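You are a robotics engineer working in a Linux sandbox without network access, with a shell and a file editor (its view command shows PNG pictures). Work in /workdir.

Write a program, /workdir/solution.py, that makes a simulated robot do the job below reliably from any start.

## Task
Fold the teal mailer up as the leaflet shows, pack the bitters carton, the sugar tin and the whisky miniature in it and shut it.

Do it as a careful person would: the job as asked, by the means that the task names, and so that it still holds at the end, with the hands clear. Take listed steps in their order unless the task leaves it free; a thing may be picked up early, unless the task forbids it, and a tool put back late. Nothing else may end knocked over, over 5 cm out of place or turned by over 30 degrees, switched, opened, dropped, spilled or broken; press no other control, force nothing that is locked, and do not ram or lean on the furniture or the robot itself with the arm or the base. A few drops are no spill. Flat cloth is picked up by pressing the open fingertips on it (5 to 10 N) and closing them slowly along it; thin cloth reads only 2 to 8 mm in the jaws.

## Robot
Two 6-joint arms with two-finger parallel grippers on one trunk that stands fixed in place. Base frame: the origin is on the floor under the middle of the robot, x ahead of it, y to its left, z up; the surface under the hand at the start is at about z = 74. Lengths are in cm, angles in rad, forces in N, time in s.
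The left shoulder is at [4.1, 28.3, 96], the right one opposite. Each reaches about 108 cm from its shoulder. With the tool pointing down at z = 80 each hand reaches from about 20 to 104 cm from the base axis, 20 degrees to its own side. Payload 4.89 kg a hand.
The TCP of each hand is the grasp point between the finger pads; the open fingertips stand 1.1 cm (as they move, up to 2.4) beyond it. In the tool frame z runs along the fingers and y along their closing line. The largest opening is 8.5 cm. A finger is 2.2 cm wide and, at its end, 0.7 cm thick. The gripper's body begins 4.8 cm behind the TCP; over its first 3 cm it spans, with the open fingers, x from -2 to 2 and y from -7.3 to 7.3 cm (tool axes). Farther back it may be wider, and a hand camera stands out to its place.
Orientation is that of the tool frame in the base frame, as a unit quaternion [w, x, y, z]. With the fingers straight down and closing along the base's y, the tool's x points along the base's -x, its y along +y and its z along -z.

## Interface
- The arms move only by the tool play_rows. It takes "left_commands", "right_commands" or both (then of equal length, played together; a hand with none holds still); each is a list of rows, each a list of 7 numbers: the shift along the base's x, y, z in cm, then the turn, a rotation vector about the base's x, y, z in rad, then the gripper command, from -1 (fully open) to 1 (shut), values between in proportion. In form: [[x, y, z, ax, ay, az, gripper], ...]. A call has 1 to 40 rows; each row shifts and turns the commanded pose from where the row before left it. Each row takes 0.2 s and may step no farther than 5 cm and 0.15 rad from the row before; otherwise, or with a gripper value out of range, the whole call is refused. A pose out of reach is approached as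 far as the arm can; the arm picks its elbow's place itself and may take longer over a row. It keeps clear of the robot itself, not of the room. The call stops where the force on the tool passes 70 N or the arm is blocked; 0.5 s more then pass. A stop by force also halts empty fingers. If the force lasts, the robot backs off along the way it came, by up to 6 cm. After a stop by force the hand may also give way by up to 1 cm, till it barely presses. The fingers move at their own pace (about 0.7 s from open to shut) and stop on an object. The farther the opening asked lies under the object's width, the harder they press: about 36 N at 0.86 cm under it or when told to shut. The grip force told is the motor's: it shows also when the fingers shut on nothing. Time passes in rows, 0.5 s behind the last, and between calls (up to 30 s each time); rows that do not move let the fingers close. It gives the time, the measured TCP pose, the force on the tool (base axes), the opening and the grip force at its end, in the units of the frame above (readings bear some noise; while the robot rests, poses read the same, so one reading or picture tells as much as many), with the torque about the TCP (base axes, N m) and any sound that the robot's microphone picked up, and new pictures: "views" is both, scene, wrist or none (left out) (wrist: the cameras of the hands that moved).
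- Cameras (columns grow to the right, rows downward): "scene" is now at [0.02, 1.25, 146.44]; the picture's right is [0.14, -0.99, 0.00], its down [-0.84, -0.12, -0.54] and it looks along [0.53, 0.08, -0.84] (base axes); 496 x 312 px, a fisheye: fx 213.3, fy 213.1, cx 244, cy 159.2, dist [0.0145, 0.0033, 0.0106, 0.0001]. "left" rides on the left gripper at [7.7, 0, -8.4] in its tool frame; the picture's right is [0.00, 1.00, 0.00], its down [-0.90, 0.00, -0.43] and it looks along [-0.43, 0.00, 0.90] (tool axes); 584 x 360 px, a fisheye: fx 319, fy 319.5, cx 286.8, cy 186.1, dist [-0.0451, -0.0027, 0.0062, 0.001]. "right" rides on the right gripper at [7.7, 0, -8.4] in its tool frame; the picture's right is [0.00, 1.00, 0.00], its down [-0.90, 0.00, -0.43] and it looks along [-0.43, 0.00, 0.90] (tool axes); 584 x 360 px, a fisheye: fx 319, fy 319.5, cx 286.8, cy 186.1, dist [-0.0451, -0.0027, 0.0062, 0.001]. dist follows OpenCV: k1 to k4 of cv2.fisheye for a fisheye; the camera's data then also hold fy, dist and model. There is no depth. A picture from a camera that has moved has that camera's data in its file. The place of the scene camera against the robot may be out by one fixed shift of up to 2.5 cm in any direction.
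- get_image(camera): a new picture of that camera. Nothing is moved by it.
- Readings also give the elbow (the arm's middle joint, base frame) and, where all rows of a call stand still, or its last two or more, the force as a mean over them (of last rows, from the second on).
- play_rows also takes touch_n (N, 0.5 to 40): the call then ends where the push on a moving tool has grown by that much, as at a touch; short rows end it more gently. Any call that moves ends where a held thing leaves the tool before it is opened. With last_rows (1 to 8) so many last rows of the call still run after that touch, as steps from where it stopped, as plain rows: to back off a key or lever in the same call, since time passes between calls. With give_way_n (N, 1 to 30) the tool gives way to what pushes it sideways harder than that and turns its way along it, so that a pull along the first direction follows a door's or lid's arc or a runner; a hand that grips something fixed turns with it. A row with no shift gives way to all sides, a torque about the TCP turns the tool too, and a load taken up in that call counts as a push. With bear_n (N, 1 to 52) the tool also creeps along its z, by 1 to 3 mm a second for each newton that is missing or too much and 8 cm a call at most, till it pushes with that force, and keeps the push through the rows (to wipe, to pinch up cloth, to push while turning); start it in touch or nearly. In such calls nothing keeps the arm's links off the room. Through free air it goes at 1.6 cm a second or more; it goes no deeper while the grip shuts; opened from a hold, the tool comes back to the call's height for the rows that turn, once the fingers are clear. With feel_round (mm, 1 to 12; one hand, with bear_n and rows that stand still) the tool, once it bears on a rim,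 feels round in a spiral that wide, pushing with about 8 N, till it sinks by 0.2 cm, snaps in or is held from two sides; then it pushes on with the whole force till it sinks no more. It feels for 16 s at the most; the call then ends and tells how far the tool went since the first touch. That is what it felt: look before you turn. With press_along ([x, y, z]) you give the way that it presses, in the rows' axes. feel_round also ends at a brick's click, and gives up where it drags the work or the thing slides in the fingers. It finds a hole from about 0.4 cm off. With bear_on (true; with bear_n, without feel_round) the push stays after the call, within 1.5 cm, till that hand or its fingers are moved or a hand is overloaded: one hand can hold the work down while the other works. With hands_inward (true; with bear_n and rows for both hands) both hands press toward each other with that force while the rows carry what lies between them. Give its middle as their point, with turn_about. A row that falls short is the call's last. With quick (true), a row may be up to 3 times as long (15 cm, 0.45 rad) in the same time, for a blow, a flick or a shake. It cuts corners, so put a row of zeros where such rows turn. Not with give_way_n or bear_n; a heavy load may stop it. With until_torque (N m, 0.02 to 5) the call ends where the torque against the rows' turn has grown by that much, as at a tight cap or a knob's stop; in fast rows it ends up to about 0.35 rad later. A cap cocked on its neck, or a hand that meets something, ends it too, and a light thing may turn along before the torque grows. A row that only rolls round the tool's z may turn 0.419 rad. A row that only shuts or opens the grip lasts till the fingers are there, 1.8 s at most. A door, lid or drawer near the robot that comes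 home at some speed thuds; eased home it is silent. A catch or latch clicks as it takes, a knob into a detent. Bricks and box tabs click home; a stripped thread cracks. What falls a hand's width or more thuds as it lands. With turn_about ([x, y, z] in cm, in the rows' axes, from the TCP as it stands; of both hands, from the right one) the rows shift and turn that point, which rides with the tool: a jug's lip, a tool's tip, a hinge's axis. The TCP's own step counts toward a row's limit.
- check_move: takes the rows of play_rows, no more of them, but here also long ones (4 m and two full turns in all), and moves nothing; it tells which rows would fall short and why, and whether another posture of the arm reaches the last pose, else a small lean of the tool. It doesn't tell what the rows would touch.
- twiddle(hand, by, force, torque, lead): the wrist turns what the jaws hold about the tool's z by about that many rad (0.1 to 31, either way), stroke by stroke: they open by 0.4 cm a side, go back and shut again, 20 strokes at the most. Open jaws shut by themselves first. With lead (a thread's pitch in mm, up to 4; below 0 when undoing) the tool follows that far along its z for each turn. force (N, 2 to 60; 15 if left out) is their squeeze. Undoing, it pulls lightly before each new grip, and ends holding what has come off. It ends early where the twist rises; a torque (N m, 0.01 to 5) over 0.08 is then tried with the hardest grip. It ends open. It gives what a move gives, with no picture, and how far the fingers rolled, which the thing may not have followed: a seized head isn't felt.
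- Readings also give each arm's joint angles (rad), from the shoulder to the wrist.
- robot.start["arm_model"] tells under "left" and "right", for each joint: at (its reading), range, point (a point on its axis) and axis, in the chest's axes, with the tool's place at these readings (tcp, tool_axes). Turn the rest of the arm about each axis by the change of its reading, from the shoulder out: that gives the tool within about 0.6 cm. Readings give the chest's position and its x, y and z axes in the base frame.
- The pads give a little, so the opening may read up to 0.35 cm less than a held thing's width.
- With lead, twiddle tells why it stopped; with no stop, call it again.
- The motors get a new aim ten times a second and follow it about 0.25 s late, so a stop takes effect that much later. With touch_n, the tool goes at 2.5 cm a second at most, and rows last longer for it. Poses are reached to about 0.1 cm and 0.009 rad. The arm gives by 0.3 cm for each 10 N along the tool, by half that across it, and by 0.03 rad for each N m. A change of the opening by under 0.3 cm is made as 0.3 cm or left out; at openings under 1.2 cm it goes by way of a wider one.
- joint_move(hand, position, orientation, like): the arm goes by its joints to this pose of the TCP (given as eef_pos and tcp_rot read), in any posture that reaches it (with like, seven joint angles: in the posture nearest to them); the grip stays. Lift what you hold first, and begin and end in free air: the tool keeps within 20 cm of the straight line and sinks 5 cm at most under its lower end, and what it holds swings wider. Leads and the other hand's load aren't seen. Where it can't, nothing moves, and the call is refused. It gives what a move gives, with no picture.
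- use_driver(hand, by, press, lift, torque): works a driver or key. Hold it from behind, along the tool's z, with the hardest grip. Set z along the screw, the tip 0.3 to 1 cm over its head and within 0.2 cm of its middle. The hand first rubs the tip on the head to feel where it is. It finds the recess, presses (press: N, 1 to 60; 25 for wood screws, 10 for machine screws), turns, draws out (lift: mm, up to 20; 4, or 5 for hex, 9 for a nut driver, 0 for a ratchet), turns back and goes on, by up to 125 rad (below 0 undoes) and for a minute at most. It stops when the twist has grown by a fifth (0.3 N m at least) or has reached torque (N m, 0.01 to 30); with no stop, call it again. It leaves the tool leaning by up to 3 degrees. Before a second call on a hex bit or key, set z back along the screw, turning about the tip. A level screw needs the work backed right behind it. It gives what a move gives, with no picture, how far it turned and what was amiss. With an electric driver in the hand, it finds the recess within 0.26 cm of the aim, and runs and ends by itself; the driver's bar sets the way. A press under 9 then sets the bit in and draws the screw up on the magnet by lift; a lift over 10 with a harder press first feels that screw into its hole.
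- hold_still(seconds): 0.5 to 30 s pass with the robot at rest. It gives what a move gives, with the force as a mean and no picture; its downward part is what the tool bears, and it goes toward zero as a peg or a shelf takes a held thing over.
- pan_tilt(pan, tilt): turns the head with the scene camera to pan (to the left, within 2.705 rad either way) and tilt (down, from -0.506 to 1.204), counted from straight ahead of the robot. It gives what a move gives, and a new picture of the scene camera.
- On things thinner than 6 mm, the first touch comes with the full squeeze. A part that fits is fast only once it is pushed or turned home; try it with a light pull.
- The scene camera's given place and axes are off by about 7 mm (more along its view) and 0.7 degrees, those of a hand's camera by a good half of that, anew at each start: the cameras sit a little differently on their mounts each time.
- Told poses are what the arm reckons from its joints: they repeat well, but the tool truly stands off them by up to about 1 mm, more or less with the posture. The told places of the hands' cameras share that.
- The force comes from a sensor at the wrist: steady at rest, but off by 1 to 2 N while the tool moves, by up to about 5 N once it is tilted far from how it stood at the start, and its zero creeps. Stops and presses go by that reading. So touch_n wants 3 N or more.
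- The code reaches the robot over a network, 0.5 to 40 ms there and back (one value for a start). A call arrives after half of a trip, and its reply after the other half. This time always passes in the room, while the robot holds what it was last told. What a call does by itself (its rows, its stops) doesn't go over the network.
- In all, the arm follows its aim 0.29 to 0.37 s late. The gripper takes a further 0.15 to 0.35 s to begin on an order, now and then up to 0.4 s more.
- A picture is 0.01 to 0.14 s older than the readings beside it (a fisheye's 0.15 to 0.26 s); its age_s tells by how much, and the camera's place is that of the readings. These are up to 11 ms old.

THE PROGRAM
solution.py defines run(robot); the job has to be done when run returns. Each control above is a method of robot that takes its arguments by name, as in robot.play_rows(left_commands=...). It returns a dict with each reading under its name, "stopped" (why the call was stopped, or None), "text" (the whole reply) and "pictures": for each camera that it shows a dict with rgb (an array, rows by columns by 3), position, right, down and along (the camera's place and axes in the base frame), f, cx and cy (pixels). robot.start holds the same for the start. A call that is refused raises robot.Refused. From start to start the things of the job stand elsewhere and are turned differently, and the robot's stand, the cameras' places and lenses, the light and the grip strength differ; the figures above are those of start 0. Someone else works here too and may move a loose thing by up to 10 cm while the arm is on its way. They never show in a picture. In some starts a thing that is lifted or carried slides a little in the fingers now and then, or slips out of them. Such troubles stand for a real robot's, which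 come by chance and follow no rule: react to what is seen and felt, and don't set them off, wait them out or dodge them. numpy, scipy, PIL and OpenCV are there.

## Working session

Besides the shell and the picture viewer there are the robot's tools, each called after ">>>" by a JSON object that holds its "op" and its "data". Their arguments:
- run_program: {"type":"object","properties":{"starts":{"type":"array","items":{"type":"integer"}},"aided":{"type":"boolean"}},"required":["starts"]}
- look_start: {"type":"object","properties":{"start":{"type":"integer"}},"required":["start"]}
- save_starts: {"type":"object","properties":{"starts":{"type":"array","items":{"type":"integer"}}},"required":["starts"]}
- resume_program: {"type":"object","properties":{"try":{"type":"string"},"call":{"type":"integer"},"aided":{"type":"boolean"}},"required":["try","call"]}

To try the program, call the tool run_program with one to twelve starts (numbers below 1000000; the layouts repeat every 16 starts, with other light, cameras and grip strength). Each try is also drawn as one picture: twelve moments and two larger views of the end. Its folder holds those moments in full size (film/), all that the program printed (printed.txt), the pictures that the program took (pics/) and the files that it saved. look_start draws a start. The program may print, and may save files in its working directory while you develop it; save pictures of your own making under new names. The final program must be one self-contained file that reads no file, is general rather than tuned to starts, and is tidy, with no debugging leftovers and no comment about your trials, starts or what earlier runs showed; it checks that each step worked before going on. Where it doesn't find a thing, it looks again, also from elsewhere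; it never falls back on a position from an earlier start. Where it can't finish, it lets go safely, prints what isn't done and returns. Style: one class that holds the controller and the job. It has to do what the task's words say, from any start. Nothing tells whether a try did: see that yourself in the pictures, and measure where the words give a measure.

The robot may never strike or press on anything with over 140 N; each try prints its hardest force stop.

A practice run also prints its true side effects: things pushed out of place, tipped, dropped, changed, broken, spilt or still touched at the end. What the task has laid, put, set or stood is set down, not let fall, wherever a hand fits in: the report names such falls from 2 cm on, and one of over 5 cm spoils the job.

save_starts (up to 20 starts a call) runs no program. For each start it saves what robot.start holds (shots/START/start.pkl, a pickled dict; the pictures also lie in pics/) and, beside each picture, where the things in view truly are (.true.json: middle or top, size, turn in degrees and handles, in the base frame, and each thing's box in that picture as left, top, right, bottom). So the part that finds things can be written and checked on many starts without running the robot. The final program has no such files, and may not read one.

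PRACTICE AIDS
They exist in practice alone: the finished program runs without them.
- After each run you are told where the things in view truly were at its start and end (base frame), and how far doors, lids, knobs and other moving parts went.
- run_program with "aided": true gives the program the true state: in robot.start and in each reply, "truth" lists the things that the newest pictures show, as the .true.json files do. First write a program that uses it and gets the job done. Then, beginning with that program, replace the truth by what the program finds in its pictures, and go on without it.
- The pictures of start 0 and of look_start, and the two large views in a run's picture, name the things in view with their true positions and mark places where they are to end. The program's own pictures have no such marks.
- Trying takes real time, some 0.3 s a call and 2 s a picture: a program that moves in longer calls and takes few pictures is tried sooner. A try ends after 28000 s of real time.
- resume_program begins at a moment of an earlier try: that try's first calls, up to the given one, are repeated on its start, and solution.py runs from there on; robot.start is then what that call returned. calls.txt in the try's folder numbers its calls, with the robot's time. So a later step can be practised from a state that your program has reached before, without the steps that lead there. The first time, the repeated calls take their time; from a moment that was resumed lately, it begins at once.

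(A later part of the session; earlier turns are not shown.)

```bash
cd /workdir; sed -n 1,420p dev/job.py
```

```text
"""Fold the teal mailer, pack three things in it and shut it.

Lengths are in cm and angles in degrees. In the mailer's frame X runs to its right and Y toward its lid,
from the middle of its base, and Z up from the table. A place is [x, y, turn] on the table. A hand's pose is
[fingertip x, y, z, lean toward x, lean toward y, roll, opening], in the base frame.
"""
import cv2
import numpy as np
from scipy.optimize import least_squares
from scipy.spatial.transform import Rotation as Rot

LEFT, RIGHT = -1, 1
HAND = {LEFT: "left", RIGHT: "right"}
DOWN = Rot.from_matrix(np.diag([-1.0, 1.0, -1.0]))
OPEN = 8.5
TABLE = 74.0
CARD = 0.28
SQUARE = -90.0  # the mailer's turn when its front faces the robot
GRASP = 0.55  # height of the fingertips over the underside of a held thing
STOOP = 5.0  # lean of a hand that holds a thing, which keeps its wrist off the upright lid
MOUNT_DOUBT = {"left": [0.4] * 6, "right": [0.4] * 6, "scene": [2, 2, 2, 0.7, 0.7, 0.7]}


def mirrored(half):
    return half + [(-x, y) for x, y in reversed(half)]


def block(low, high, half):
    return mirrored([(half, low), (half, high)])


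def bar(low, high, half):
    return [(y, x) for x, y in block(low, high, half)]


# The flat blank: panel -> its parent, a point of its hinge, the way out from there, its outline.
PANELS = {
    "base": (None, (0, 0), (0, 0), block(-5.66, 5.66, 9.33)),
    "front": ("base", (0, -5.66), (0, -1), mirrored([(0.4, -11.1), (0.9, -11.5), (1.1, -12.03), (8.98, -12.03), (8.98, -5.66)])),
    "back": ("base", (0, 5.66), (0, 1), block(5.66, 12.13, 8.98)),
    "lid": ("back", (0, 12.13), (0, 1), block(12.13, 23.1, 8.2)),
    "flap": ("lid", (0, 23.1), (0, 1), mirrored([(7.65, 23.1), (7.65, 27), (7.0, 28.3), (5.6, 28.87)])),
}
RIGHT_PANELS = {
    "front ear": ("front", [(8.98, -5.96), (8.98, -11.88), (11.75, -11.66), (14.1, -10.35), (14.1, -5.96)]),
    "back ear": ("back", [(8.98, 5.96), (14.1, 5.96), (14.1, 10.35), (11.75, 11.66), (8.98, 11.88)]),
    "wing": ("lid", [(8.2, 12.4), (10.4, 13.1), (12.2, 14.8), (13.7, 17), (13.7, 20.4), (8.2, 22.4)]),
    "outer": ("base", [(9.33, -5.66), (15.83, -5.66), (15.83, 5.66), (9.33, 5.66)]),
    "top": ("outer", [(15.83, -5.33), (16.5, -5.33), (16.5, 5.33), (15.83, 5.33)]),
    "inner": ("top", [(16.5, -5.33), (22.65, -5.03), (22.65, 5.03), (16.5, 5.33)]),
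}
PANELS.update({
    (name, side): (parent if parent in PANELS else (parent, side), (side * outline[0][0], 0), (side, 0),
                   [(side * x, y) for x, y in outline][::side])
    for side in HAND for name, (parent, outline) in RIGHT_PANELS.items()})

# period: the turn after which a thing looks the same; parts: its colours, from the top one down; match: what they score
# in a clear picture; ahead: where it is gripped along its length; drop, rest: where it is set down and pushed to in the mailer.
TIN, CARTON, MINIATURE = "sugar tin", "bitters carton", "whisky miniature"
THINGS = {
    MINIATURE: dict(length=9.6, width=4.4, height=2.1, period=360, match=0.72, ahead=0.9, drop=(-0.5, 0.3), rest=-0.5,
                    parts={"cream": [bar(-3.7, 1.55, 1.5)], "amber": [bar(-4.7, 2.4, 2.1), bar(2.4, 4.8, 0.7)]}),
    CARTON: dict(length=8.5, width=3.4, height=1.8, period=180, match=0.79, ahead=0, drop=(-2.6, 0.2), rest=-5.7,
                 parts={"red": [bar(-4.25, 4.25, 1.7)]}),
    TIN: dict(length=5.2, width=5.2, height=1.8, period=1, match=0.93, ahead=0, drop=(1.9, -2.1), rest=4.95,
              parts={"cream": [[(2.5 * np.cos(a), 2.5 * np.sin(a)) for a in np.arange(24) * np.pi / 12]]}),
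}

# Where two hands press to slide the blank (across it, along it), and by what share of its way they slip on it there.
PRESS_POINTS = (np.array([[-13.0, 0], [13, 0]]), np.array([[0, -4.5], [0, 19]]))
SLIP = (0.2, 0.9)


# ---------------------------------------------------------------------- geometry
def spin(degrees):
    return Rot.from_euler("z", degrees, degrees=True)


def turned(points, degrees):
    return np.asarray(points, float) @ spin(degrees).as_matrix()[:2, :2].T


def wrap(degrees, whole=360):
    return (degrees + whole / 2) % whole - whole / 2


def tip_reach(opening):
    """How far the fingertips stand beyond the TCP."""
    return np.sqrt(5.75 ** 2 - (opening / 2 - 0.57) ** 2) - 3.32


def attitude(pose):
    return Rot.from_rotvec([-pose[4], pose[3], 0], degrees=True) * spin(pose[5]) * DOWN


def tcp_of(pose):
    return pose[:3] - attitude(pose).apply([0, 0, tip_reach(pose[6])])


def placings(place, folds):
    """Turn and shift that take each panel from the flat blank to the base frame."""
    found = {}
    for name, (parent, hinge, out, _) in PANELS.items():
        if parent is None:
            found[name] = spin(place[2]).as_matrix(), np.array([*place[:2], TABLE])
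            continue
        turn, shift = found[parent]
        hinge = np.array([*hinge, CARD / 2])
        fold = cv2.Rodrigues(np.radians(folds.get(name, 0)) * np.array([out[1], -out[0], 0.0]))[0]
        found[name] = turn @ fold, shift + turn @ (hinge - fold @ hinge)
    return found


def rim(outline, gap=0.5):
    """Points along a counter-clockwise outline, and its direction at them."""
    points, ways = [], []
    for a, b in zip(np.array(outline, float), np.roll(outline, -1, 0)):
        count = int(np.ceil(np.linalg.norm(b - a) / gap))
        points += list(a + np.outer((np.arange(count) + 0.5) / count, b - a))
        ways += [(b - a) / np.linalg.norm(b - a)] * count
    return np.c_[points, np.zeros(len(points))], np.c_[ways, np.zeros(len(ways))]


RIMS = {name: rim(panel[3]) for name, panel in PANELS.items()}
OWNER = np.concatenate([[k] * len(points) for k, (points, _) in enumerate(RIMS.values())])
SPOTS, WAYS = (np.concatenate(part) for part in zip(*RIMS.values()))


def placed(placing, owner, points):
    turns, shifts = (np.array(part)[owner] for part in zip(*placing.values()))
    return np.einsum("nij,nj->ni", turns, points) + shifts


# ------------------------------------------------------------------------ vision
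def project(camera, points):
    """Pixels of points in a fisheye picture."""
    x, y, z = ((points - camera["eye"]) @ camera["axes"]).T
    r = np.hypot(x, y) + 1e-9
    t = np.arctan2(r, z)
    bent = t * np.polyval([*camera["dist"][::-1], 1], t * t) / r
    return np.stack([camera["cx"] + camera["f"] * bent * x, camera["cy"] + camera["fy"] * bent * y], -1)


def sample(image, pixels):
    pixels = pixels.astype(np.float32)
    return cv2.remap(image, pixels[..., 0], pixels[..., 1], cv2.INTER_LINEAR)


def mounted(picture, error):
    """A picture's camera, put right by the shift and turn that its mount is off by."""
    axes = np.column_stack([picture["right"], picture["down"], picture["along"]])
    return {**picture, "eye": picture["position"] + axes @ error[:3], "axes": axes @ cv2.Rodrigues(np.radians(error[3:]))[0]}


def top_view(camera, middle, size, step, z):
    """The picture laid on a level plane, indexed by x and y; unseen parts are black."""
    axes = [c + np.arange(-n, n + 1) * step for c, n in zip(middle, np.round(np.divide(size, 2 * step)))]
    grid = np.stack(np.meshgrid(*axes, [z], indexing="ij"), -1)[:, :, 0]
    pixels = project(camera, grid.reshape(-1, 3)).reshape(*grid.shape[:2], 2)
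    return sample(camera["rgb"], pixels).astype(np.float32)


def stamp(outlines, yaw, step, grow=0.0):
    """Outlines drawn, turned and grown, on a grid like that of a top view."""
    half = int(7 / step)
    mask = np.zeros((4 * (2 * half + 1),) * 2, np.uint8)
    for outline in outlines:
        points = np.round(((turned(outline, yaw)[:, ::-1] / step + half) * 4 + 1.5) * 16).astype(np.int32)
        cv2.fillPoly(mask, [points], 255, shift=4)
        if grow:
            cv2.polylines(mask, [points], True, 255, int(8 * grow / step), shift=4)
    return cv2.resize(mask, (2 * half + 1,) * 2, interpolation=cv2.INTER_AREA).astype(np.float32) / 255


def teal(rgb):
    rgb = rgb.astype(np.float32)
    return (rgb[..., 1] - rgb[..., 0]) / (rgb.sum(-1) + 30)


def votes(rgb):
    """1 where a pixel is teal, -1 where it is not, 0 where it is too dark to tell."""
    return np.where(teal(rgb) > 0.08, 1.0, -1.0 * (rgb.sum(-1) > 150))


def silhouette(camera, placing):
    mask = np.zeros(camera["rgb"].shape[:2], np.uint8)
    for z in (0, CARD):
        pixels = project(camera, placed(placing, OWNER, SPOTS + [0, 0, z]))
        for k in range(len(PANELS)):
            cv2.fillPoly(mask, [np.round(pixels[OWNER == k] * 16).astype(np.int32)], 1, shift=4)
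    return mask


def edges(camera, placing, reach):
    """Where the picture shows the expected outline (panel, point of it, pixel, outward normal), and how much of it is in view."""
    low, high, ahead = (project(camera, placed(placing, OWNER, SPOTS + d)) for d in (0, [0, 0, CARD], 0.1 * WAYS))
    normal = (ahead - low) @ [[0, -1], [1, 0]]
    normal /= np.linalg.norm(normal, axis=1, keepdims=True) + 1e-9
    mask = silhouette(camera, placing)
    middle = (low + high) / 2
    thick = np.abs(np.sum((high - low) * normal, 1, keepdims=True)) / 2 + 2.5
    one, other = (sample(mask, (middle + sign * thick * normal)[None])[0] for sign in (1, -1))
    normal[one > other] *= -1
    upper = np.array([(camera["eye"] - shift) @ turn[:, 2] > 0 for turn, shift in placing.values()])[OWNER]
    expected = np.where(upper[:, None], high, low)
    steps = np.arange(-reach - 3, reach + 3.1, 0.5)
    lines = expected[:, None] + steps[:, None] * normal[:, None]
    rgb = sample(camera["rgb"].astype(np.float32), lines)
    green = rgb[..., 1] - rgb[..., 0]
    drop = teal(rgb[:, :-6]) - teal(rgb[:, 6:])
    rows = np.arange(len(lines))
    best = 6 + np.argmax(drop[:, 3:-3] - 0.004 * np.abs(steps[6:-6]), 1)
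    window = green[rows[:, None], best[:, None] + np.arange(-6, 7)]
    inside, outside = window[:, :2].mean(1), window[:, -2:].mean(1)
    share = np.clip((window - outside[:, None]) / (inside - outside + 1e-6)[:, None], 0, 1).mean(1)
    seen = expected + (steps[best] + 6.5 * (share - 0.5))[:, None] * normal
    size = np.array(mask.shape[::-1])
    due = (one != other) & np.all((lines[:, [0, -1]] > 1) & (lines[:, [0, -1]] < size - 2), (1, 2))
    good = due & (teal(rgb[rows, best - 5]) > 0.08) & (teal(rgb[rows, best + 5]) < 0.01) & (rgb[rows, best + 5].sum(1) > 170)
    clear = due & (rgb[:, [0, -1]].sum(-1).min(1) > 130)
    return OWNER[good], (SPOTS + np.outer(upper, [0, 0, CARD]))[good], seen[good], normal[good], np.sum(clear | good)


def search_mailer(cameras, folds, yaws):
    """The place at which the mailer, folded so, covers most teal; good to a centimetre."""
    points = placed(placings((0, 0, 0), folds), OWNER, SPOTS + 0.8 * np.cross([0, 0, 1], WAYS))[::3]
    heights = 2 * np.round((points[:, 2] - TABLE) / 2)
    maps = {z: np.mean([votes(top_view(camera, (65, 0), (130, 150), 1.0, TABLE + z)) for camera in cameras], 0) for z in set(heights)}
    best = (-np.inf, None)
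    for yaw in yaws:
        cells = np.round(spin(yaw).apply(points)[:, :2]).astype(int) + 35
        score = sum(maps[z][i:i + 61, j:j + 81] for z, (i, j) in zip(heights, cells))
        if score.max() > best[0]:
            best = (score.max(), np.array([*np.add(np.unravel_index(score.argmax(), score.shape), (35, -40)), yaw], float))
    return best[1]


def tones(rgb):
    """Redness, blueness and brightness, as logarithms."""
    red, green, blue = np.moveaxis(np.log(rgb + 4.0), -1, 0)
    return np.stack([red - green, blue - green, green], -1)


def against_wood(camera, view):
    """The tones of a view, counted from those of the wood in the same picture."""
    every = tones(camera["rgb"][::4, ::4]).reshape(-1, 3)
    wood = (every[:, 0] - every[:, 1] > 0.55) & (every[:, 0] < 0.8) & (every[:, 2] > 3.4)
    return np.moveaxis(tones(view) - np.median(every[wood] if wood.any() else every, 0), -1, 0)


def table_edge(cameras):
    """The x at which the floor gives way to wood; None if no camera looks down past the edge."""
    found = []
    for camera in cameras:
        view = top_view(camera, (50, 0), (50, 90), 0.1, TABLE)[:, ::10]
        red, blue, _ = against_wood(camera, view)
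        wood = np.clip(1 + 3.3 * (red - blue), -0.5, 0.5) * (teal(view) < 0.02) * (view.sum(-1) > 90)
        sums = np.cumsum(wood, 0)
        rise = sums[60:] - 2 * sums[30:-30] + sums[:-60]
        found += [x for x, step in zip(28.05 + 0.1 * rise.argmax(0), rise.max(0)) if step > 22 and x < camera["eye"][0]]
    return np.median(found) if len(found) > 20 else None


def search_thing(name, camera, middle, size, step, yaws, level=TABLE, barred=()):
    """How well the thing matches (1 in a clear picture) at its likeliest place on this level, and that place."""
    thing = THINGS[name]
    view = top_view(camera, middle, size, step, level + thing["height"])
    red, blue, bright = against_wood(camera, view)
    seen = view.sum(-1) > 50
    shares = {"red": np.clip((red + blue - 0.25) / 0.3, 0, 1) * (red > 0.1) * seen,
              "amber": np.clip((red - blue - 0.15) / 0.3, 0, 1) * (blue < 0.1) * seen,
              "cream": np.clip((blue - red - 0.15) / 0.2, 0, 1) * (red > -0.6) * (blue < 0.7) * np.clip(2 * bright + 1.6, 0, 1)}
    scores = []
    for yaw in yaws:
        field, covered, score = stamp(sum(thing["parts"].values(), []), yaw, step, 1.0), 0, 1
        for colour, outlines in thing["parts"].items():
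            shape = np.clip(stamp(outlines, yaw, step) - covered, 0, 1)
            covered = covered + shape
            kernel = shape / shape.sum() - (field - shape) / (field - shape).sum()
            score = score * cv2.filter2D(shares[colour], -1, kernel, borderType=cv2.BORDER_CONSTANT).clip(0)
        scores.append(score ** (1 / len(thing["parts"])) / thing["match"])
    scores = np.array(scores)
    points = middle + step * (np.moveaxis(np.indices(seen.shape), 0, -1) - np.array(seen.shape) // 2)
    for place in barred:
        scores[:, np.linalg.norm(points - place[:2], axis=-1) < 3] = 0
    k, i, j = np.unravel_index(scores.argmax(), scores.shape)
    return scores[k, i, j], np.array([*points[i, j], yaws[k]])


# ---------------------------------------------------------------------- planning
def stroke(place, goal, edge):
    """The next part of the blank's way to its goal: where it ends, and the quarter turn by which the hands stand on it."""
    def slant(quarter, yaw):
        return wrap(yaw - SQUARE - 90 * quarter)

    def stance(yaw):
        way = 1 if wrap(goal[2] - yaw) > 0 else -1
        quarter = min((k for k in range(4) if abs(slant(k, yaw)) <= 52), key=lambda k: way * slant(k, yaw))
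        return quarter, way * min(abs(wrap(goal[2] - yaw)), 46 - way * slant(quarter, yaw), (55, 32)[quarter % 2])

    def nearest(quarter, yaw):
        """The least x at which all fingertips are over the table."""
        reach = 4.6 * abs(np.sin(np.radians(slant(quarter, yaw)))) - turned(PRESS_POINTS[quarter % 2], yaw)[:, 0].min()
        return edge + reach + (2, 4)[quarter % 2]

    quarter, turn = stance(place[2])
    if quarter % 2 and nearest(quarter, place[2]) > place[0] + 2.5:
        quarter, turn = min((0, 2), key=lambda k: abs(slant(k, place[2]))), 0
    yaw = wrap(place[2] + turn)
    x = max(goal[0], nearest(quarter, yaw), nearest(stance(yaw)[0], yaw))
    shift = np.array([x, goal[1]]) - place[:2]
    shift *= min(1, (15, 4)[quarter % 2] / (np.linalg.norm(shift) + 1e-9))
    return place + [*shift, turn], quarter


def room(places):
    """How far each square centimetre of the table (x from 0, y from -80) is from the flat blank at all these places."""
    free = np.ones((140, 161), np.uint8)
    for place in places:
        for panel in PANELS.values():
            cv2.fillPoly(free, [np.round(turned(panel[3], place[2]) + place[:2] + [0, 80])[:, ::-1].astype(np.int32)], 0)
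    return cv2.distanceTransform(free, cv2.DIST_L2, 5)


class Job:
    def __init__(self, robot):
        self.robot = robot
        self.state = robot.start
        self.aim = {side: self.measured(side) for side in HAND}
        self.mounts = {name: np.zeros(6) for name in MOUNT_DOUBT}
        self.clicks = dict.fromkeys(HAND, 0)
        self.edge = None
        self.box = None
        self.folds = dict.fromkeys(list(PANELS)[1:], 0.0)
        self.things = {}
        self.packed = []
        self.carrier = None
        self.holder = None

    def stages(self):
        yield "find the mailer and the things", self.survey, ()
        yield "make room for folding", self.make_room, ()
        yield "fold the back wall up", self.fold_back_wall, ()
        yield "fold the front wall up", self.fold_front_wall, ()
        for side in (LEFT, RIGHT):
            yield f"fold the {HAND[side]} ears in", self.fold_ears, (side,)
        for side in (RIGHT, LEFT):
            yield f"fold the {HAND[side]} wall and lock it", self.fold_side_wall, (side,)
        for name in (TIN, CARTON, MINIATURE):
            yield f"pack the {name}", self.pack, (name,)
        for side in (LEFT, RIGHT):
            yield f"fold the {HAND[side]} wing in", self.fold_wing, (side,)
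        yield "shut the lid", self.close, ()

    def work(self):
        stages = list(self.stages())
        for k, (_, stage, arguments) in enumerate(stages):
            if not any(self.attempt(stage, arguments) for _ in range(3)):
                print("Not done: " + "; ".join(what for what, _, _ in stages[k:]) + ".")
                return
        print("The mailer is folded, packed and shut.")

    def attempt(self, stage, arguments):
        """Every stage ends with the hands free and tells whether it worked."""
        try:
            return stage(*arguments)
        except (RuntimeError, self.robot.Refused) as trouble:
            print(f"Letting go: {trouble}")
            self.let_go()
            return False

    def let_go(self):
        if self.carrier is not None:
            self.touch(self.carrier, [0, 0, TABLE + GRASP - self.aim[self.carrier][2]])
        self.carrier = self.holder = None
        for side in HAND:
            self.resync(side)
            self.grip(side, min(OPEN, self.opening(side) + 1.5))
            pose = self.aim[side].copy()
            pose[:3] -= attitude(pose).apply([0, 0, 8])
            self.play({side: [pose, pose + [0, 0, max(0, TABLE + 25 - pose[2]), 0, 0, 0, 0]]}, step=2)
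        if self.box is not None:
            self.look("back", "front", "lid", *[("outer", side) for side in HAND])

    # ---------------------------------------------------------------------- arms
    def call(self, control, **arguments):
        self.state = getattr(self.robot, control)(**arguments)
        heard = sum(line.count("click") for line in self.state["text"].splitlines() if line.startswith("heard"))
        for side in HAND:
            self.clicks[side] += heard * (HAND[side] + "_commands" in arguments)
        return self.state["stopped"]

    def opening(self, side):
        return float(np.clip(self.state[HAND[side] + "_grip_width"], 0, OPEN))

    def measured(self, side):
        name = HAND[side]
        w, x, y, z = self.state[name + "_tcp_rot"]
        turn = Rot.from_quat([x, y, z, w])
        back = -turn.apply([0, 0, 1])
        flat = np.hypot(back[0], back[1]) + 1e-9
        lean = back[:2] / flat * np.degrees(np.arctan2(flat, back[2]))
        rest = Rot.from_rotvec([lean[1], -lean[0], 0], degrees=True) * turn * DOWN.inv()
        opening = self.opening(side)
        tip = np.array(self.state[name + "_eef_pos"]) - back * tip_reach(opening)
        return np.array([*tip, *lean, rest.as_rotvec(degrees=True)[2], opening])

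    def resync(self, side):
        """Take the measured pose for the commanded one; the opening asked stays."""
        pose = self.measured(side)
        opening = self.aim[side][6]
        pose[:3] += attitude(pose).apply([0, 0, tip_reach(opening) - tip_reach(pose[6])])
        pose[6] = opening
        self.aim[side] = pose

    def force(self, side):
        return np.array(self.state[HAND[side] + "_contact_force"])

    def play(self, paths, step=4.0, turn=8.0, wait=0, **options):
        """Lead the hands through their poses together; tells why it stopped, if it did."""
```

```bash
cd /workdir; sed -n 420,800p dev/job.py
```

```text
        """Lead the hands through their poses together; tells why it stopped, if it did."""
        tracks = {side: [] for side in paths}
        last = {side: self.aim[side] for side in paths}
        for k in range(max(map(len, paths.values()))):
            goal = {side: np.array(path[min(k, len(path) - 1)], float) for side, path in paths.items()}
            count = 1
            for side in paths:
                change = goal[side] - last[side]
                angle = np.linalg.norm(change[3:5]) + abs(change[5])
                count = max(count, np.linalg.norm(change[:3]) / step, angle / turn)
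            for side in paths:
                tracks[side] += list(np.linspace(last[side], goal[side], int(np.ceil(count - 1e-6)) + 1)[1:])
            last = goal
        for side in paths:
            tracks[side] += [last[side]] * wait
        done, total = 0, len(next(iter(tracks.values())))
        while done < total:
            part = {side: [self.aim[side]] + track[done:done + 40] for side, track in tracks.items()}
            rows = {HAND[side] + "_commands": self.rows(poses) for side, poses in part.items()}
            stopped = self.call("play_rows", **rows, **options)
            for side, poses in part.items():
                self.aim[side] = poses[-1]
                error = self.measured(side) - poses[-1]
                give = np.linalg.norm(self.force(side)) / 18
                astray = np.linalg.norm(error[:3]) > 0.15 + give or np.abs(error[3:6]).max() > 0.6 + 6 * give
                if stopped or astray or "bear_n" in options:
                    self.resync(side)
            if stopped:
                self.steady(set(HAND) - set(paths))
                return stopped
            done += 40
        return None

    def steady(self, sides):
        """A stop slackens the idle hand too; if that holds the mailer, it goes back to its pose."""
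        for side in sides:
            pose = self.aim[side]
            self.resync(side)
            if side == self.holder:
                self.call("play_rows", **{HAND[side] + "_commands": self.rows([self.aim[side], pose])})
                self.aim[side] = pose

    @staticmethod
    def rows(poses):
        rows = []
        for a, b in zip(poses, poses[1:]):
            turn = (attitude(b) * attitude(a).inv()).as_rotvec()
            rows.append([float(v) for v in (*(tcp_of(b) - tcp_of(a)), *turn, np.clip(1 - 2 * b[6] / OPEN, -1, 1))])
        return rows

    def move(self, paths, **options):
        """Like play, for a way that has to be gone to its end. A fingertip that parts from the card is no reason to stop."""
        for _ in range(4):
            stopped = self.play(paths, **options)
            if not stopped:
                return
            if "left the tool" not in stopped or self.carrier is not None:
                break
            side = next(iter(paths))
            nearest = np.argmin([np.linalg.norm((pose - self.aim[side])[:3]) for pose in paths[side]])
            paths = {side: path[min(nearest, len(path) - 1):] for side, path in paths.items()}
        raise RuntimeError(stopped)

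    def shifted(self, side, shift, opening=None):
        """The hand's pose, shifted along the mailer's axes."""
        pose = self.aim[side].copy()
        pose[:3] += self.along(shift)
        if opening is not None:
            pose[:3] += attitude(pose).apply([0, 0, tip_reach(opening) - tip_reach(pose[6])])
            pose[6] = opening
        return pose

    def along(self, vector):
        return spin(self.box[2]).apply(vector)

    def local(self, point):
        return spin(-self.box[2]).apply(point[:3] - np.array([*self.box[:2], TABLE]))

    def at(self, point, lean=(0, 0), roll=0, opening=0, corner=(0, 0)):
        """A pose given in the mailer's frame, of the fingertip or of a corner of it."""
        place = self.along(point) + [*self.box[:2], TABLE]
        pose = np.array([*place, *self.along([*lean, 0])[:2], roll + wrap(self.box[2] - SQUARE), opening])
        pose[:3] -= attitude(pose).apply([*corner, 0])
        return pose

    def beside(self, side, ahead, out, z, lean=0, roll=0):
        """A pose on the hand's own side of the mailer, however that is turned."""
        return np.array([self.box[0] + ahead, self.box[1] - side * out, TABLE + z, 0, -side * lean, side * roll, OPEN])

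    def standby(self, side):
        return self.beside(side, -4, 26, 18, 15)

    def touch(self, side, shift, force=4.0, step=0.4):
        return self.play({side: [self.shifted(side, shift)]}, step=step, touch_n=force) is not None

    def grip(self, side, opening):
        """Move the fingers alone and wait till they are there."""
        self.call("play_rows", **{HAND[side] + "_commands": [[0, 0, 0, 0, 0, 0, 1 - 2 * opening / OPEN]]})
        self.aim[side] = self.shifted(side, [0, 0, 0], opening)
        return self.opening(side)

    def hold_down(self, side, force):
        self.touch(side, [0, 0, -1.0])
        self.move({side: [self.aim[side]]}, wait=3, bear_n=force, bear_on=True, press_along=[0, 0, -1])

    def note(self, text):
        pass

    # ---------------------------------------------------------------------- eyes
    def pictures(self, *names):
        """New pictures from these cameras, or from all."""
        return [{**self.robot.get_image(camera=name)["pictures"][name], "name": name} for name in names or self.mounts]

    def cameras(self, pictures):
        return [mounted(picture, self.mounts[picture["name"]]) for picture in pictures]

    def view_from(self, poses):
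        self.move({side: [pose] for side, pose in poses.items()}, step=5, wait=3)
        return self.pictures()

    def overview(self, x, y):
        return self.view_from({side: np.array([x, -side * y, TABLE + 32, 0, 0, 0, OPEN]) for side in HAND})

    def fit(self, pictures, calibrate=False, reaches=(14, 7, 4, 3)):
        """Lay the mailer's outline on that in the pictures; tells what share of it is found where it should be.

        Folds that lie flat or are locked square stay as they are; the others are fitted too.
        """
        folds = [name for name, angle in self.folds.items() if angle not in (0, 90)]
        mounts = list(self.mounts) if calibrate else []
        start = np.concatenate([self.box, [self.folds[name] for name in folds], np.zeros(6 * len(mounts))])
        doubt = np.concatenate([[5, 5, 10], [2] * len(folds), *[MOUNT_DOUBT[name] for name in mounts]])

        def model(values):
            self.box = values[:3]
            self.folds.update(zip(folds, values[3:]))
            self.mounts.update(zip(mounts, values[3 + len(folds):].reshape(-1, 6)))
            return self.cameras(pictures), placings(self.box, self.folds)

        def misses(values):
            cameras, placing = model(values)
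            return np.concatenate([np.sum((project(camera, placed(placing, owner, spots)) - seen) * normal, 1)
                                   for camera, (owner, spots, seen, normal, _) in zip(cameras, found)])

        values = start
        for reach in reaches:
            cameras, placing = model(values)
            found = [edges(camera, placing, reach // 2 + 1 if camera["name"] == "scene" else reach) for camera in cameras]
            values = least_squares(lambda v: np.r_[misses(v), (v - start) / doubt], values, loss="cauchy", f_scale=reach / 4,
                                   x_scale=doubt, max_nfev=6).x
        return np.sum(np.abs(misses(values)) < 1.5) / max(sum(part[-1] for part in found), 100)

    def gauge(self, cameras, name):
        """Set one fold to the angle at which the mailer's silhouette agrees best with the pictures."""
        maps = [votes(camera["rgb"].astype(np.float32)) for camera in cameras]

        def agreement(angle):
            placing = placings(self.box, {**self.folds, name: angle})
            return sum(np.sum(vote[silhouette(camera, placing) > 0]) for camera, vote in zip(cameras, maps)) - 2 * abs(angle - self.folds[name])

        self.folds[name] = max([self.folds[name], 0, *range(5, 90, 6)], key=agreement)

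    def locate(self, pictures, unsure=()):
        """Find the mailer and gauge these folds: where it is expected, or else anywhere."""
        cameras, expected = self.cameras(pictures), (self.box, self.folds)
        for anywhere in (False, True):
            self.box, self.folds = expected[0], dict(expected[1])
            if anywhere:
                self.box = search_mailer(cameras, self.folds, self.box[2] + np.arange(-60, 61, 3))
            for name in unsure:
                self.gauge(cameras, name)
            self.share = self.fit(pictures)
            if self.share > 0.45:
                return True
        self.box, self.folds = expected
        return False

    def look(self, *unsure):
        """Look at the mailer from both sides, if need be from farther off."""
        ahead = -3 if self.folds["back"] else turned([0, 6], self.box[2])[0]
        if self.folds["back"] and self.folds["front"] != 90:
            unsure = dict.fromkeys(["back", *unsure])
        for out, z in ((14, 22), (18, 33)):
            if self.locate(self.view_from({side: self.beside(side, ahead, out, z, 20, 90) for side in HAND}), unsure):
                return True
        return False

    def spot(self, name, pictures, barred=()):
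        """Note the likeliest place of a thing on the table."""
        barred = [*barred, *(place for other, place in self.things.items() if other != name)]
        yaws = np.arange(0, THINGS[name]["period"], 15)
        score, place = max((search_thing(name, camera, (self.edge + 27, 0), (52, 132), 0.4, yaws, TABLE, barred)
                            for camera in self.cameras(pictures)), key=lambda found: found[0])
        if score > 0.45:
            self.things[name] = place
        return score > 0.45

    def seek(self, name, barred=()):
        return any(self.spot(name, self.overview(x, y), barred) for x, y in ((48, 30), (58, 45), (66, 24)))

    def examine(self, name, camera, middle, size, level=TABLE, least=0.7):
        """The thing's exact place near a point, from a close picture; None if it is not there."""
        period = THINGS[name]["period"]
        barred = [place for other, place in self.things.items() if other != name]
        _, place = search_thing(name, camera, middle[:2], size, 0.25, np.arange(0, period, 10), level, barred)
        score, place = search_thing(name, camera, place[:2], (15, 15), 0.08, place[2] + np.arange(-8, 9) if period > 1 else [0], level, barred)
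        self.score = score
        return place if score > least else None

    def survey(self):
        """Find the blank, and by its outline in many views how the cameras sit; then the table's edge and the things."""
        pictures = self.overview(48, 28)
        self.box = search_mailer(self.cameras(pictures), self.folds, range(-180, 180, 3))
        ahead = np.clip(self.box[0] + turned([0, 6], self.box[2])[0], 60, 72) - self.box[0]
        for view in ((ahead, 14, 26, 0, 90), (ahead, 12, 11, 0, 90), (ahead + 5, 11, 12, 0, 0)):
            pictures += self.view_from({side: self.beside(side, *view) for side in HAND})
        self.share = self.fit(pictures, calibrate=True)
        self.edge = table_edge(self.cameras(pictures))
        if self.share < 0.7 or self.edge is None:
            return False
        return all(self.spot(name, pictures[:6]) or self.seek(name) for name in THINGS)

    # -------------------------------------------------------------- loose things
    def over(self, name, z, opening, ahead=0.0):
        """The pose of a hand over a thing, with the fingers across it."""
        place = self.things[name]
        roll = wrap(place[2], 180)
        if name == TIN:
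            others = [other[:2] - place[:2] for other in self.things.values() if 0 < np.linalg.norm(other[:2] - place[:2]) < 11]
            roll = wrap(np.degrees(np.arctan2(others[0][1], others[0][0])), 180) if others else 0
        return np.array([*(place[:2] + turned([THINGS[name]["ahead"] + ahead, 0], roll)), TABLE + z, *turned([-STOOP, 0], roll), roll, opening])

    def skirt(self, side, pose, z):
        """The corners of the way from the mailer's side to a pose, clear of the upright lid."""
        out = max(24, -side * (pose[1] - self.box[1]))
        first = np.array([self.box[0] - 1.5, self.box[1] - side * 24, TABLE + z, -STOOP, 0, 0, pose[6]])
        second = np.array([pose[0], self.box[1] - side * out, TABLE + z, *pose[3:]])
        return [first, second] if self.folds["back"] else []

    def approach(self, name):
        """Bring the nearer hand down to just over a thing that is still seen there; tells which hand."""
        wide, misses = THINGS[name]["width"] + 2.6, []
        for _ in range(6):
            if name not in self.things and not self.seek(name, misses):
                break
            expected = self.things[name]
            side = LEFT if expected[1] > self.box[1] else RIGHT
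            hover = self.over(name, 10, wide, 2.5)
            detour = self.skirt(side, hover, 12) if np.linalg.norm((hover - self.aim[side])[:3]) > 14 else []
            self.move({-side: [self.standby(-side)], side: [*detour, hover]}, step=5, wait=3)
            place = self.examine(name, self.cameras(self.pictures(HAND[side]))[0], expected, (30, 30))
            self.note(f"hover {name} {place} {self.score:.2f}")
            if place is None:
                misses.append(self.things.pop(name))
                continue
            self.things[name] = place
            if np.linalg.norm((place - expected)[:2]) > 3:
                continue
            self.move({side: [self.over(name, 3.2, wide)]}, wait=3)
            still = self.examine(name, self.cameras(self.pictures(HAND[side]))[0], place, (16, 16), least=0.5)
            self.note(f"low {still} {self.score:.2f}")
            if still is not None and np.linalg.norm((still - place)[:2]) < 1.0:
                return side
            self.move({side: [self.shifted(side, [0, 0, 7])]})
        raise RuntimeError(f"the {name} is not to be found")

    def pick(self, name):
        width = THINGS[name]["width"]
        side = self.approach(name)
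        self.move({side: [self.over(name, GRASP + 0.35, width + 2.6)]}, step=0.5, touch_n=6)
        self.move({side: [self.over(name, GRASP, width + 0.8)]}, wait=4)
        self.grip(side, width - 0.7)
        if abs(self.opening(side) - width + 0.1) > 0.45:
            self.grip(side, width - 0.7)
        if abs(self.opening(side) - width + 0.1) > 0.45:
            raise RuntimeError(f"the {name} is not in the fingers")
        self.carrier = side
        self.move({side: [self.shifted(side, [0, 0, 2.6])]}, step=1.5)
        return side

    def set_down(self, side, pose):
        """Lower the held thing till it lies; tells how far over the pose that was."""
        self.play({side: [pose - [0, 0, 0.1, 0, 0, 0, 0]]}, step=0.5, touch_n=5)
        return self.measured(side)[2] - pose[2]

    def release(self, side, rise):
        self.carrier = None
        self.grip(side, self.opening(side) + 0.8)
        self.move({side: [self.shifted(side, [0, 0, 0.2]), self.shifted(side, [0, 0, rise])]}, step=3)

    def station(self, behind):
        """The place at which the mailer's base lies this far behind the table's edge."""
        return np.array([self.edge + behind, 0, SQUARE])

    def make_room(self):
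        """Set the things aside that the blank would run into, or that lie where the hands work."""
        places = [self.station(behind) + [0, y, 0] for behind in range(2, 15, 3) for y in (-2, 2)]
        place = self.box
        for _ in range(9):
            end, _ = stroke(place, self.station(8), self.edge)
            places += list(np.linspace(place, end, 8))
            place = end
        free = room(places)
        free[:int(self.edge) + 38, 58:103] = 0
        spots = np.argwhere(free > 11) - [0, 80]
        spots = spots[(np.abs(spots[:, 0] - self.edge - 19) <= 11) & (np.abs(np.abs(spots[:, 1]) - 41) <= 9)]
        for name in sorted(self.things, key=lambda name: -abs(self.things[name][1])):
            x, y = np.round(self.things[name][:2]).astype(int)
            if free[x, y + 80] > THINGS[name]["length"] / 2 + 2.5:
                continue
            side = self.pick(name)
            here = self.things[name][:2]
            crowding = sum(np.clip(14 - np.linalg.norm(spots - place[:2], axis=1), 0, None) for other, place in self.things.items() if other != name)
            spot = spots[np.argmin(np.linalg.norm(spots - here, axis=1) + 20 * crowding + 100 * (side * spots[:, 1] > 0))]
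            self.things[name] = np.array([*spot, 0])
            self.move({side: [self.over(name, GRASP + 2.6, self.aim[side][6])]}, step=3)
            self.set_down(side, self.over(name, GRASP, self.aim[side][6]))
            self.release(side, 12)
        return self.look()

    def inside(self, side, name):
        """Look into the mailer: the thing's X and Y there, or None."""
        self.move({side: [self.at([0, 0.8, 13], opening=OPEN)]}, wait=3)
        camera = self.cameras(self.pictures(HAND[side]))[0]
        for level in (CARD, CARD + 2):
            place = self.examine(name, camera, self.box, (16, 22), TABLE + level, 0.5)
            if place is not None and np.all(np.abs(self.local([*place[:2], 0])[:2]) < [8, 5]):
                self.things[name] = place
                return self.local([*place[:2], 0])[:2]
        return None

    def pack(self, name):
        """Lay a thing in the mailer, as near its wall as the hand fits, and push it on to make room for the next."""
        thing = THINGS[name]
        side = LEFT if self.things.get(name, self.box)[1] > self.box[1] else RIGHT
        if name not in self.packed:
            side = self.lay_in(name)
        way = np.sign(thing["rest"] - thing["drop"][0])
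        for _ in range(3):
            at = self.inside(side, name)
            self.note(f"inside {at} {self.score:.2f}")
            if at is None or way * (thing["rest"] - at[0]) < 0.35:
                break
            x, y = np.array([at[0] - way * 0.6, thing["rest"]]) - way * (thing["width"] / 2 + 1.3), np.clip(at[1], -3, 1)
            self.move({side: [self.at([x[0], y, 12]), self.at([x[0], y, 4])]}, wait=2)
            if not self.touch(side, [0, 0, -3.3]):
                self.move({side: [self.at([x[1], y, 0.7])]}, step=0.4, wait=2)
            self.move({side: [self.shifted(side, [-way * 0.4, 0, 0]), self.shifted(side, [-way * 0.4, 0, 10])]}, step=3)
        self.move({side: [self.standby(side)]})
        if at is None and name in self.packed:
            self.packed.remove(name)
            del self.things[name]
        return at is not None

    def lay_in(self, name):
        thing = THINGS[name]
        side = self.pick(name)
        shut = self.aim[side][6]
        above = self.at([thing["drop"][0], thing["drop"][1] + thing["ahead"] - 1, 8.3], (0, -STOOP), 0, shut)
        way = self.skirt(side, self.aim[side], GRASP + 2.6)[::-1]
        self.packed.append(name)
        self.move({side: [*way, self.at([side * 17, -1.5, 8.3], (0, -STOOP), 0, shut), above]}, step=3, wait=3)
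        pictures = self.pictures()
        self.locate(pictures)
        hand = self.measured(side)
        camera = self.cameras(pictures)[list(self.mounts).index(HAND[side])]
        held = self.examine(name, camera, hand, (16, 16), hand[2] - GRASP, 0.5)
        grip = np.array([thing["ahead"], 0.0])
        if held is not None:
            grip[0] = turned(hand[:2] - held[:2], -hand[5])[0]
        self.note(f"held {held} {self.score:.2f} grip {grip}")
        pose = self.at([thing["drop"][0], min(thing["drop"][1] + grip[0], 1.6), CARD + GRASP], (0, -STOOP), 0, shut)
        self.move({side: [pose + [0, 0, 7.5, 0, 0, 0, 0]]})
        short = self.set_down(side, pose)
        self.note(f"down {short:.2f}")
        self.release(side, 10)
        return side

    # ------------------------------------------------------------------- folding
    def slide(self, goal):
        """Slide the blank to a place, with both hands pressing on it."""
```

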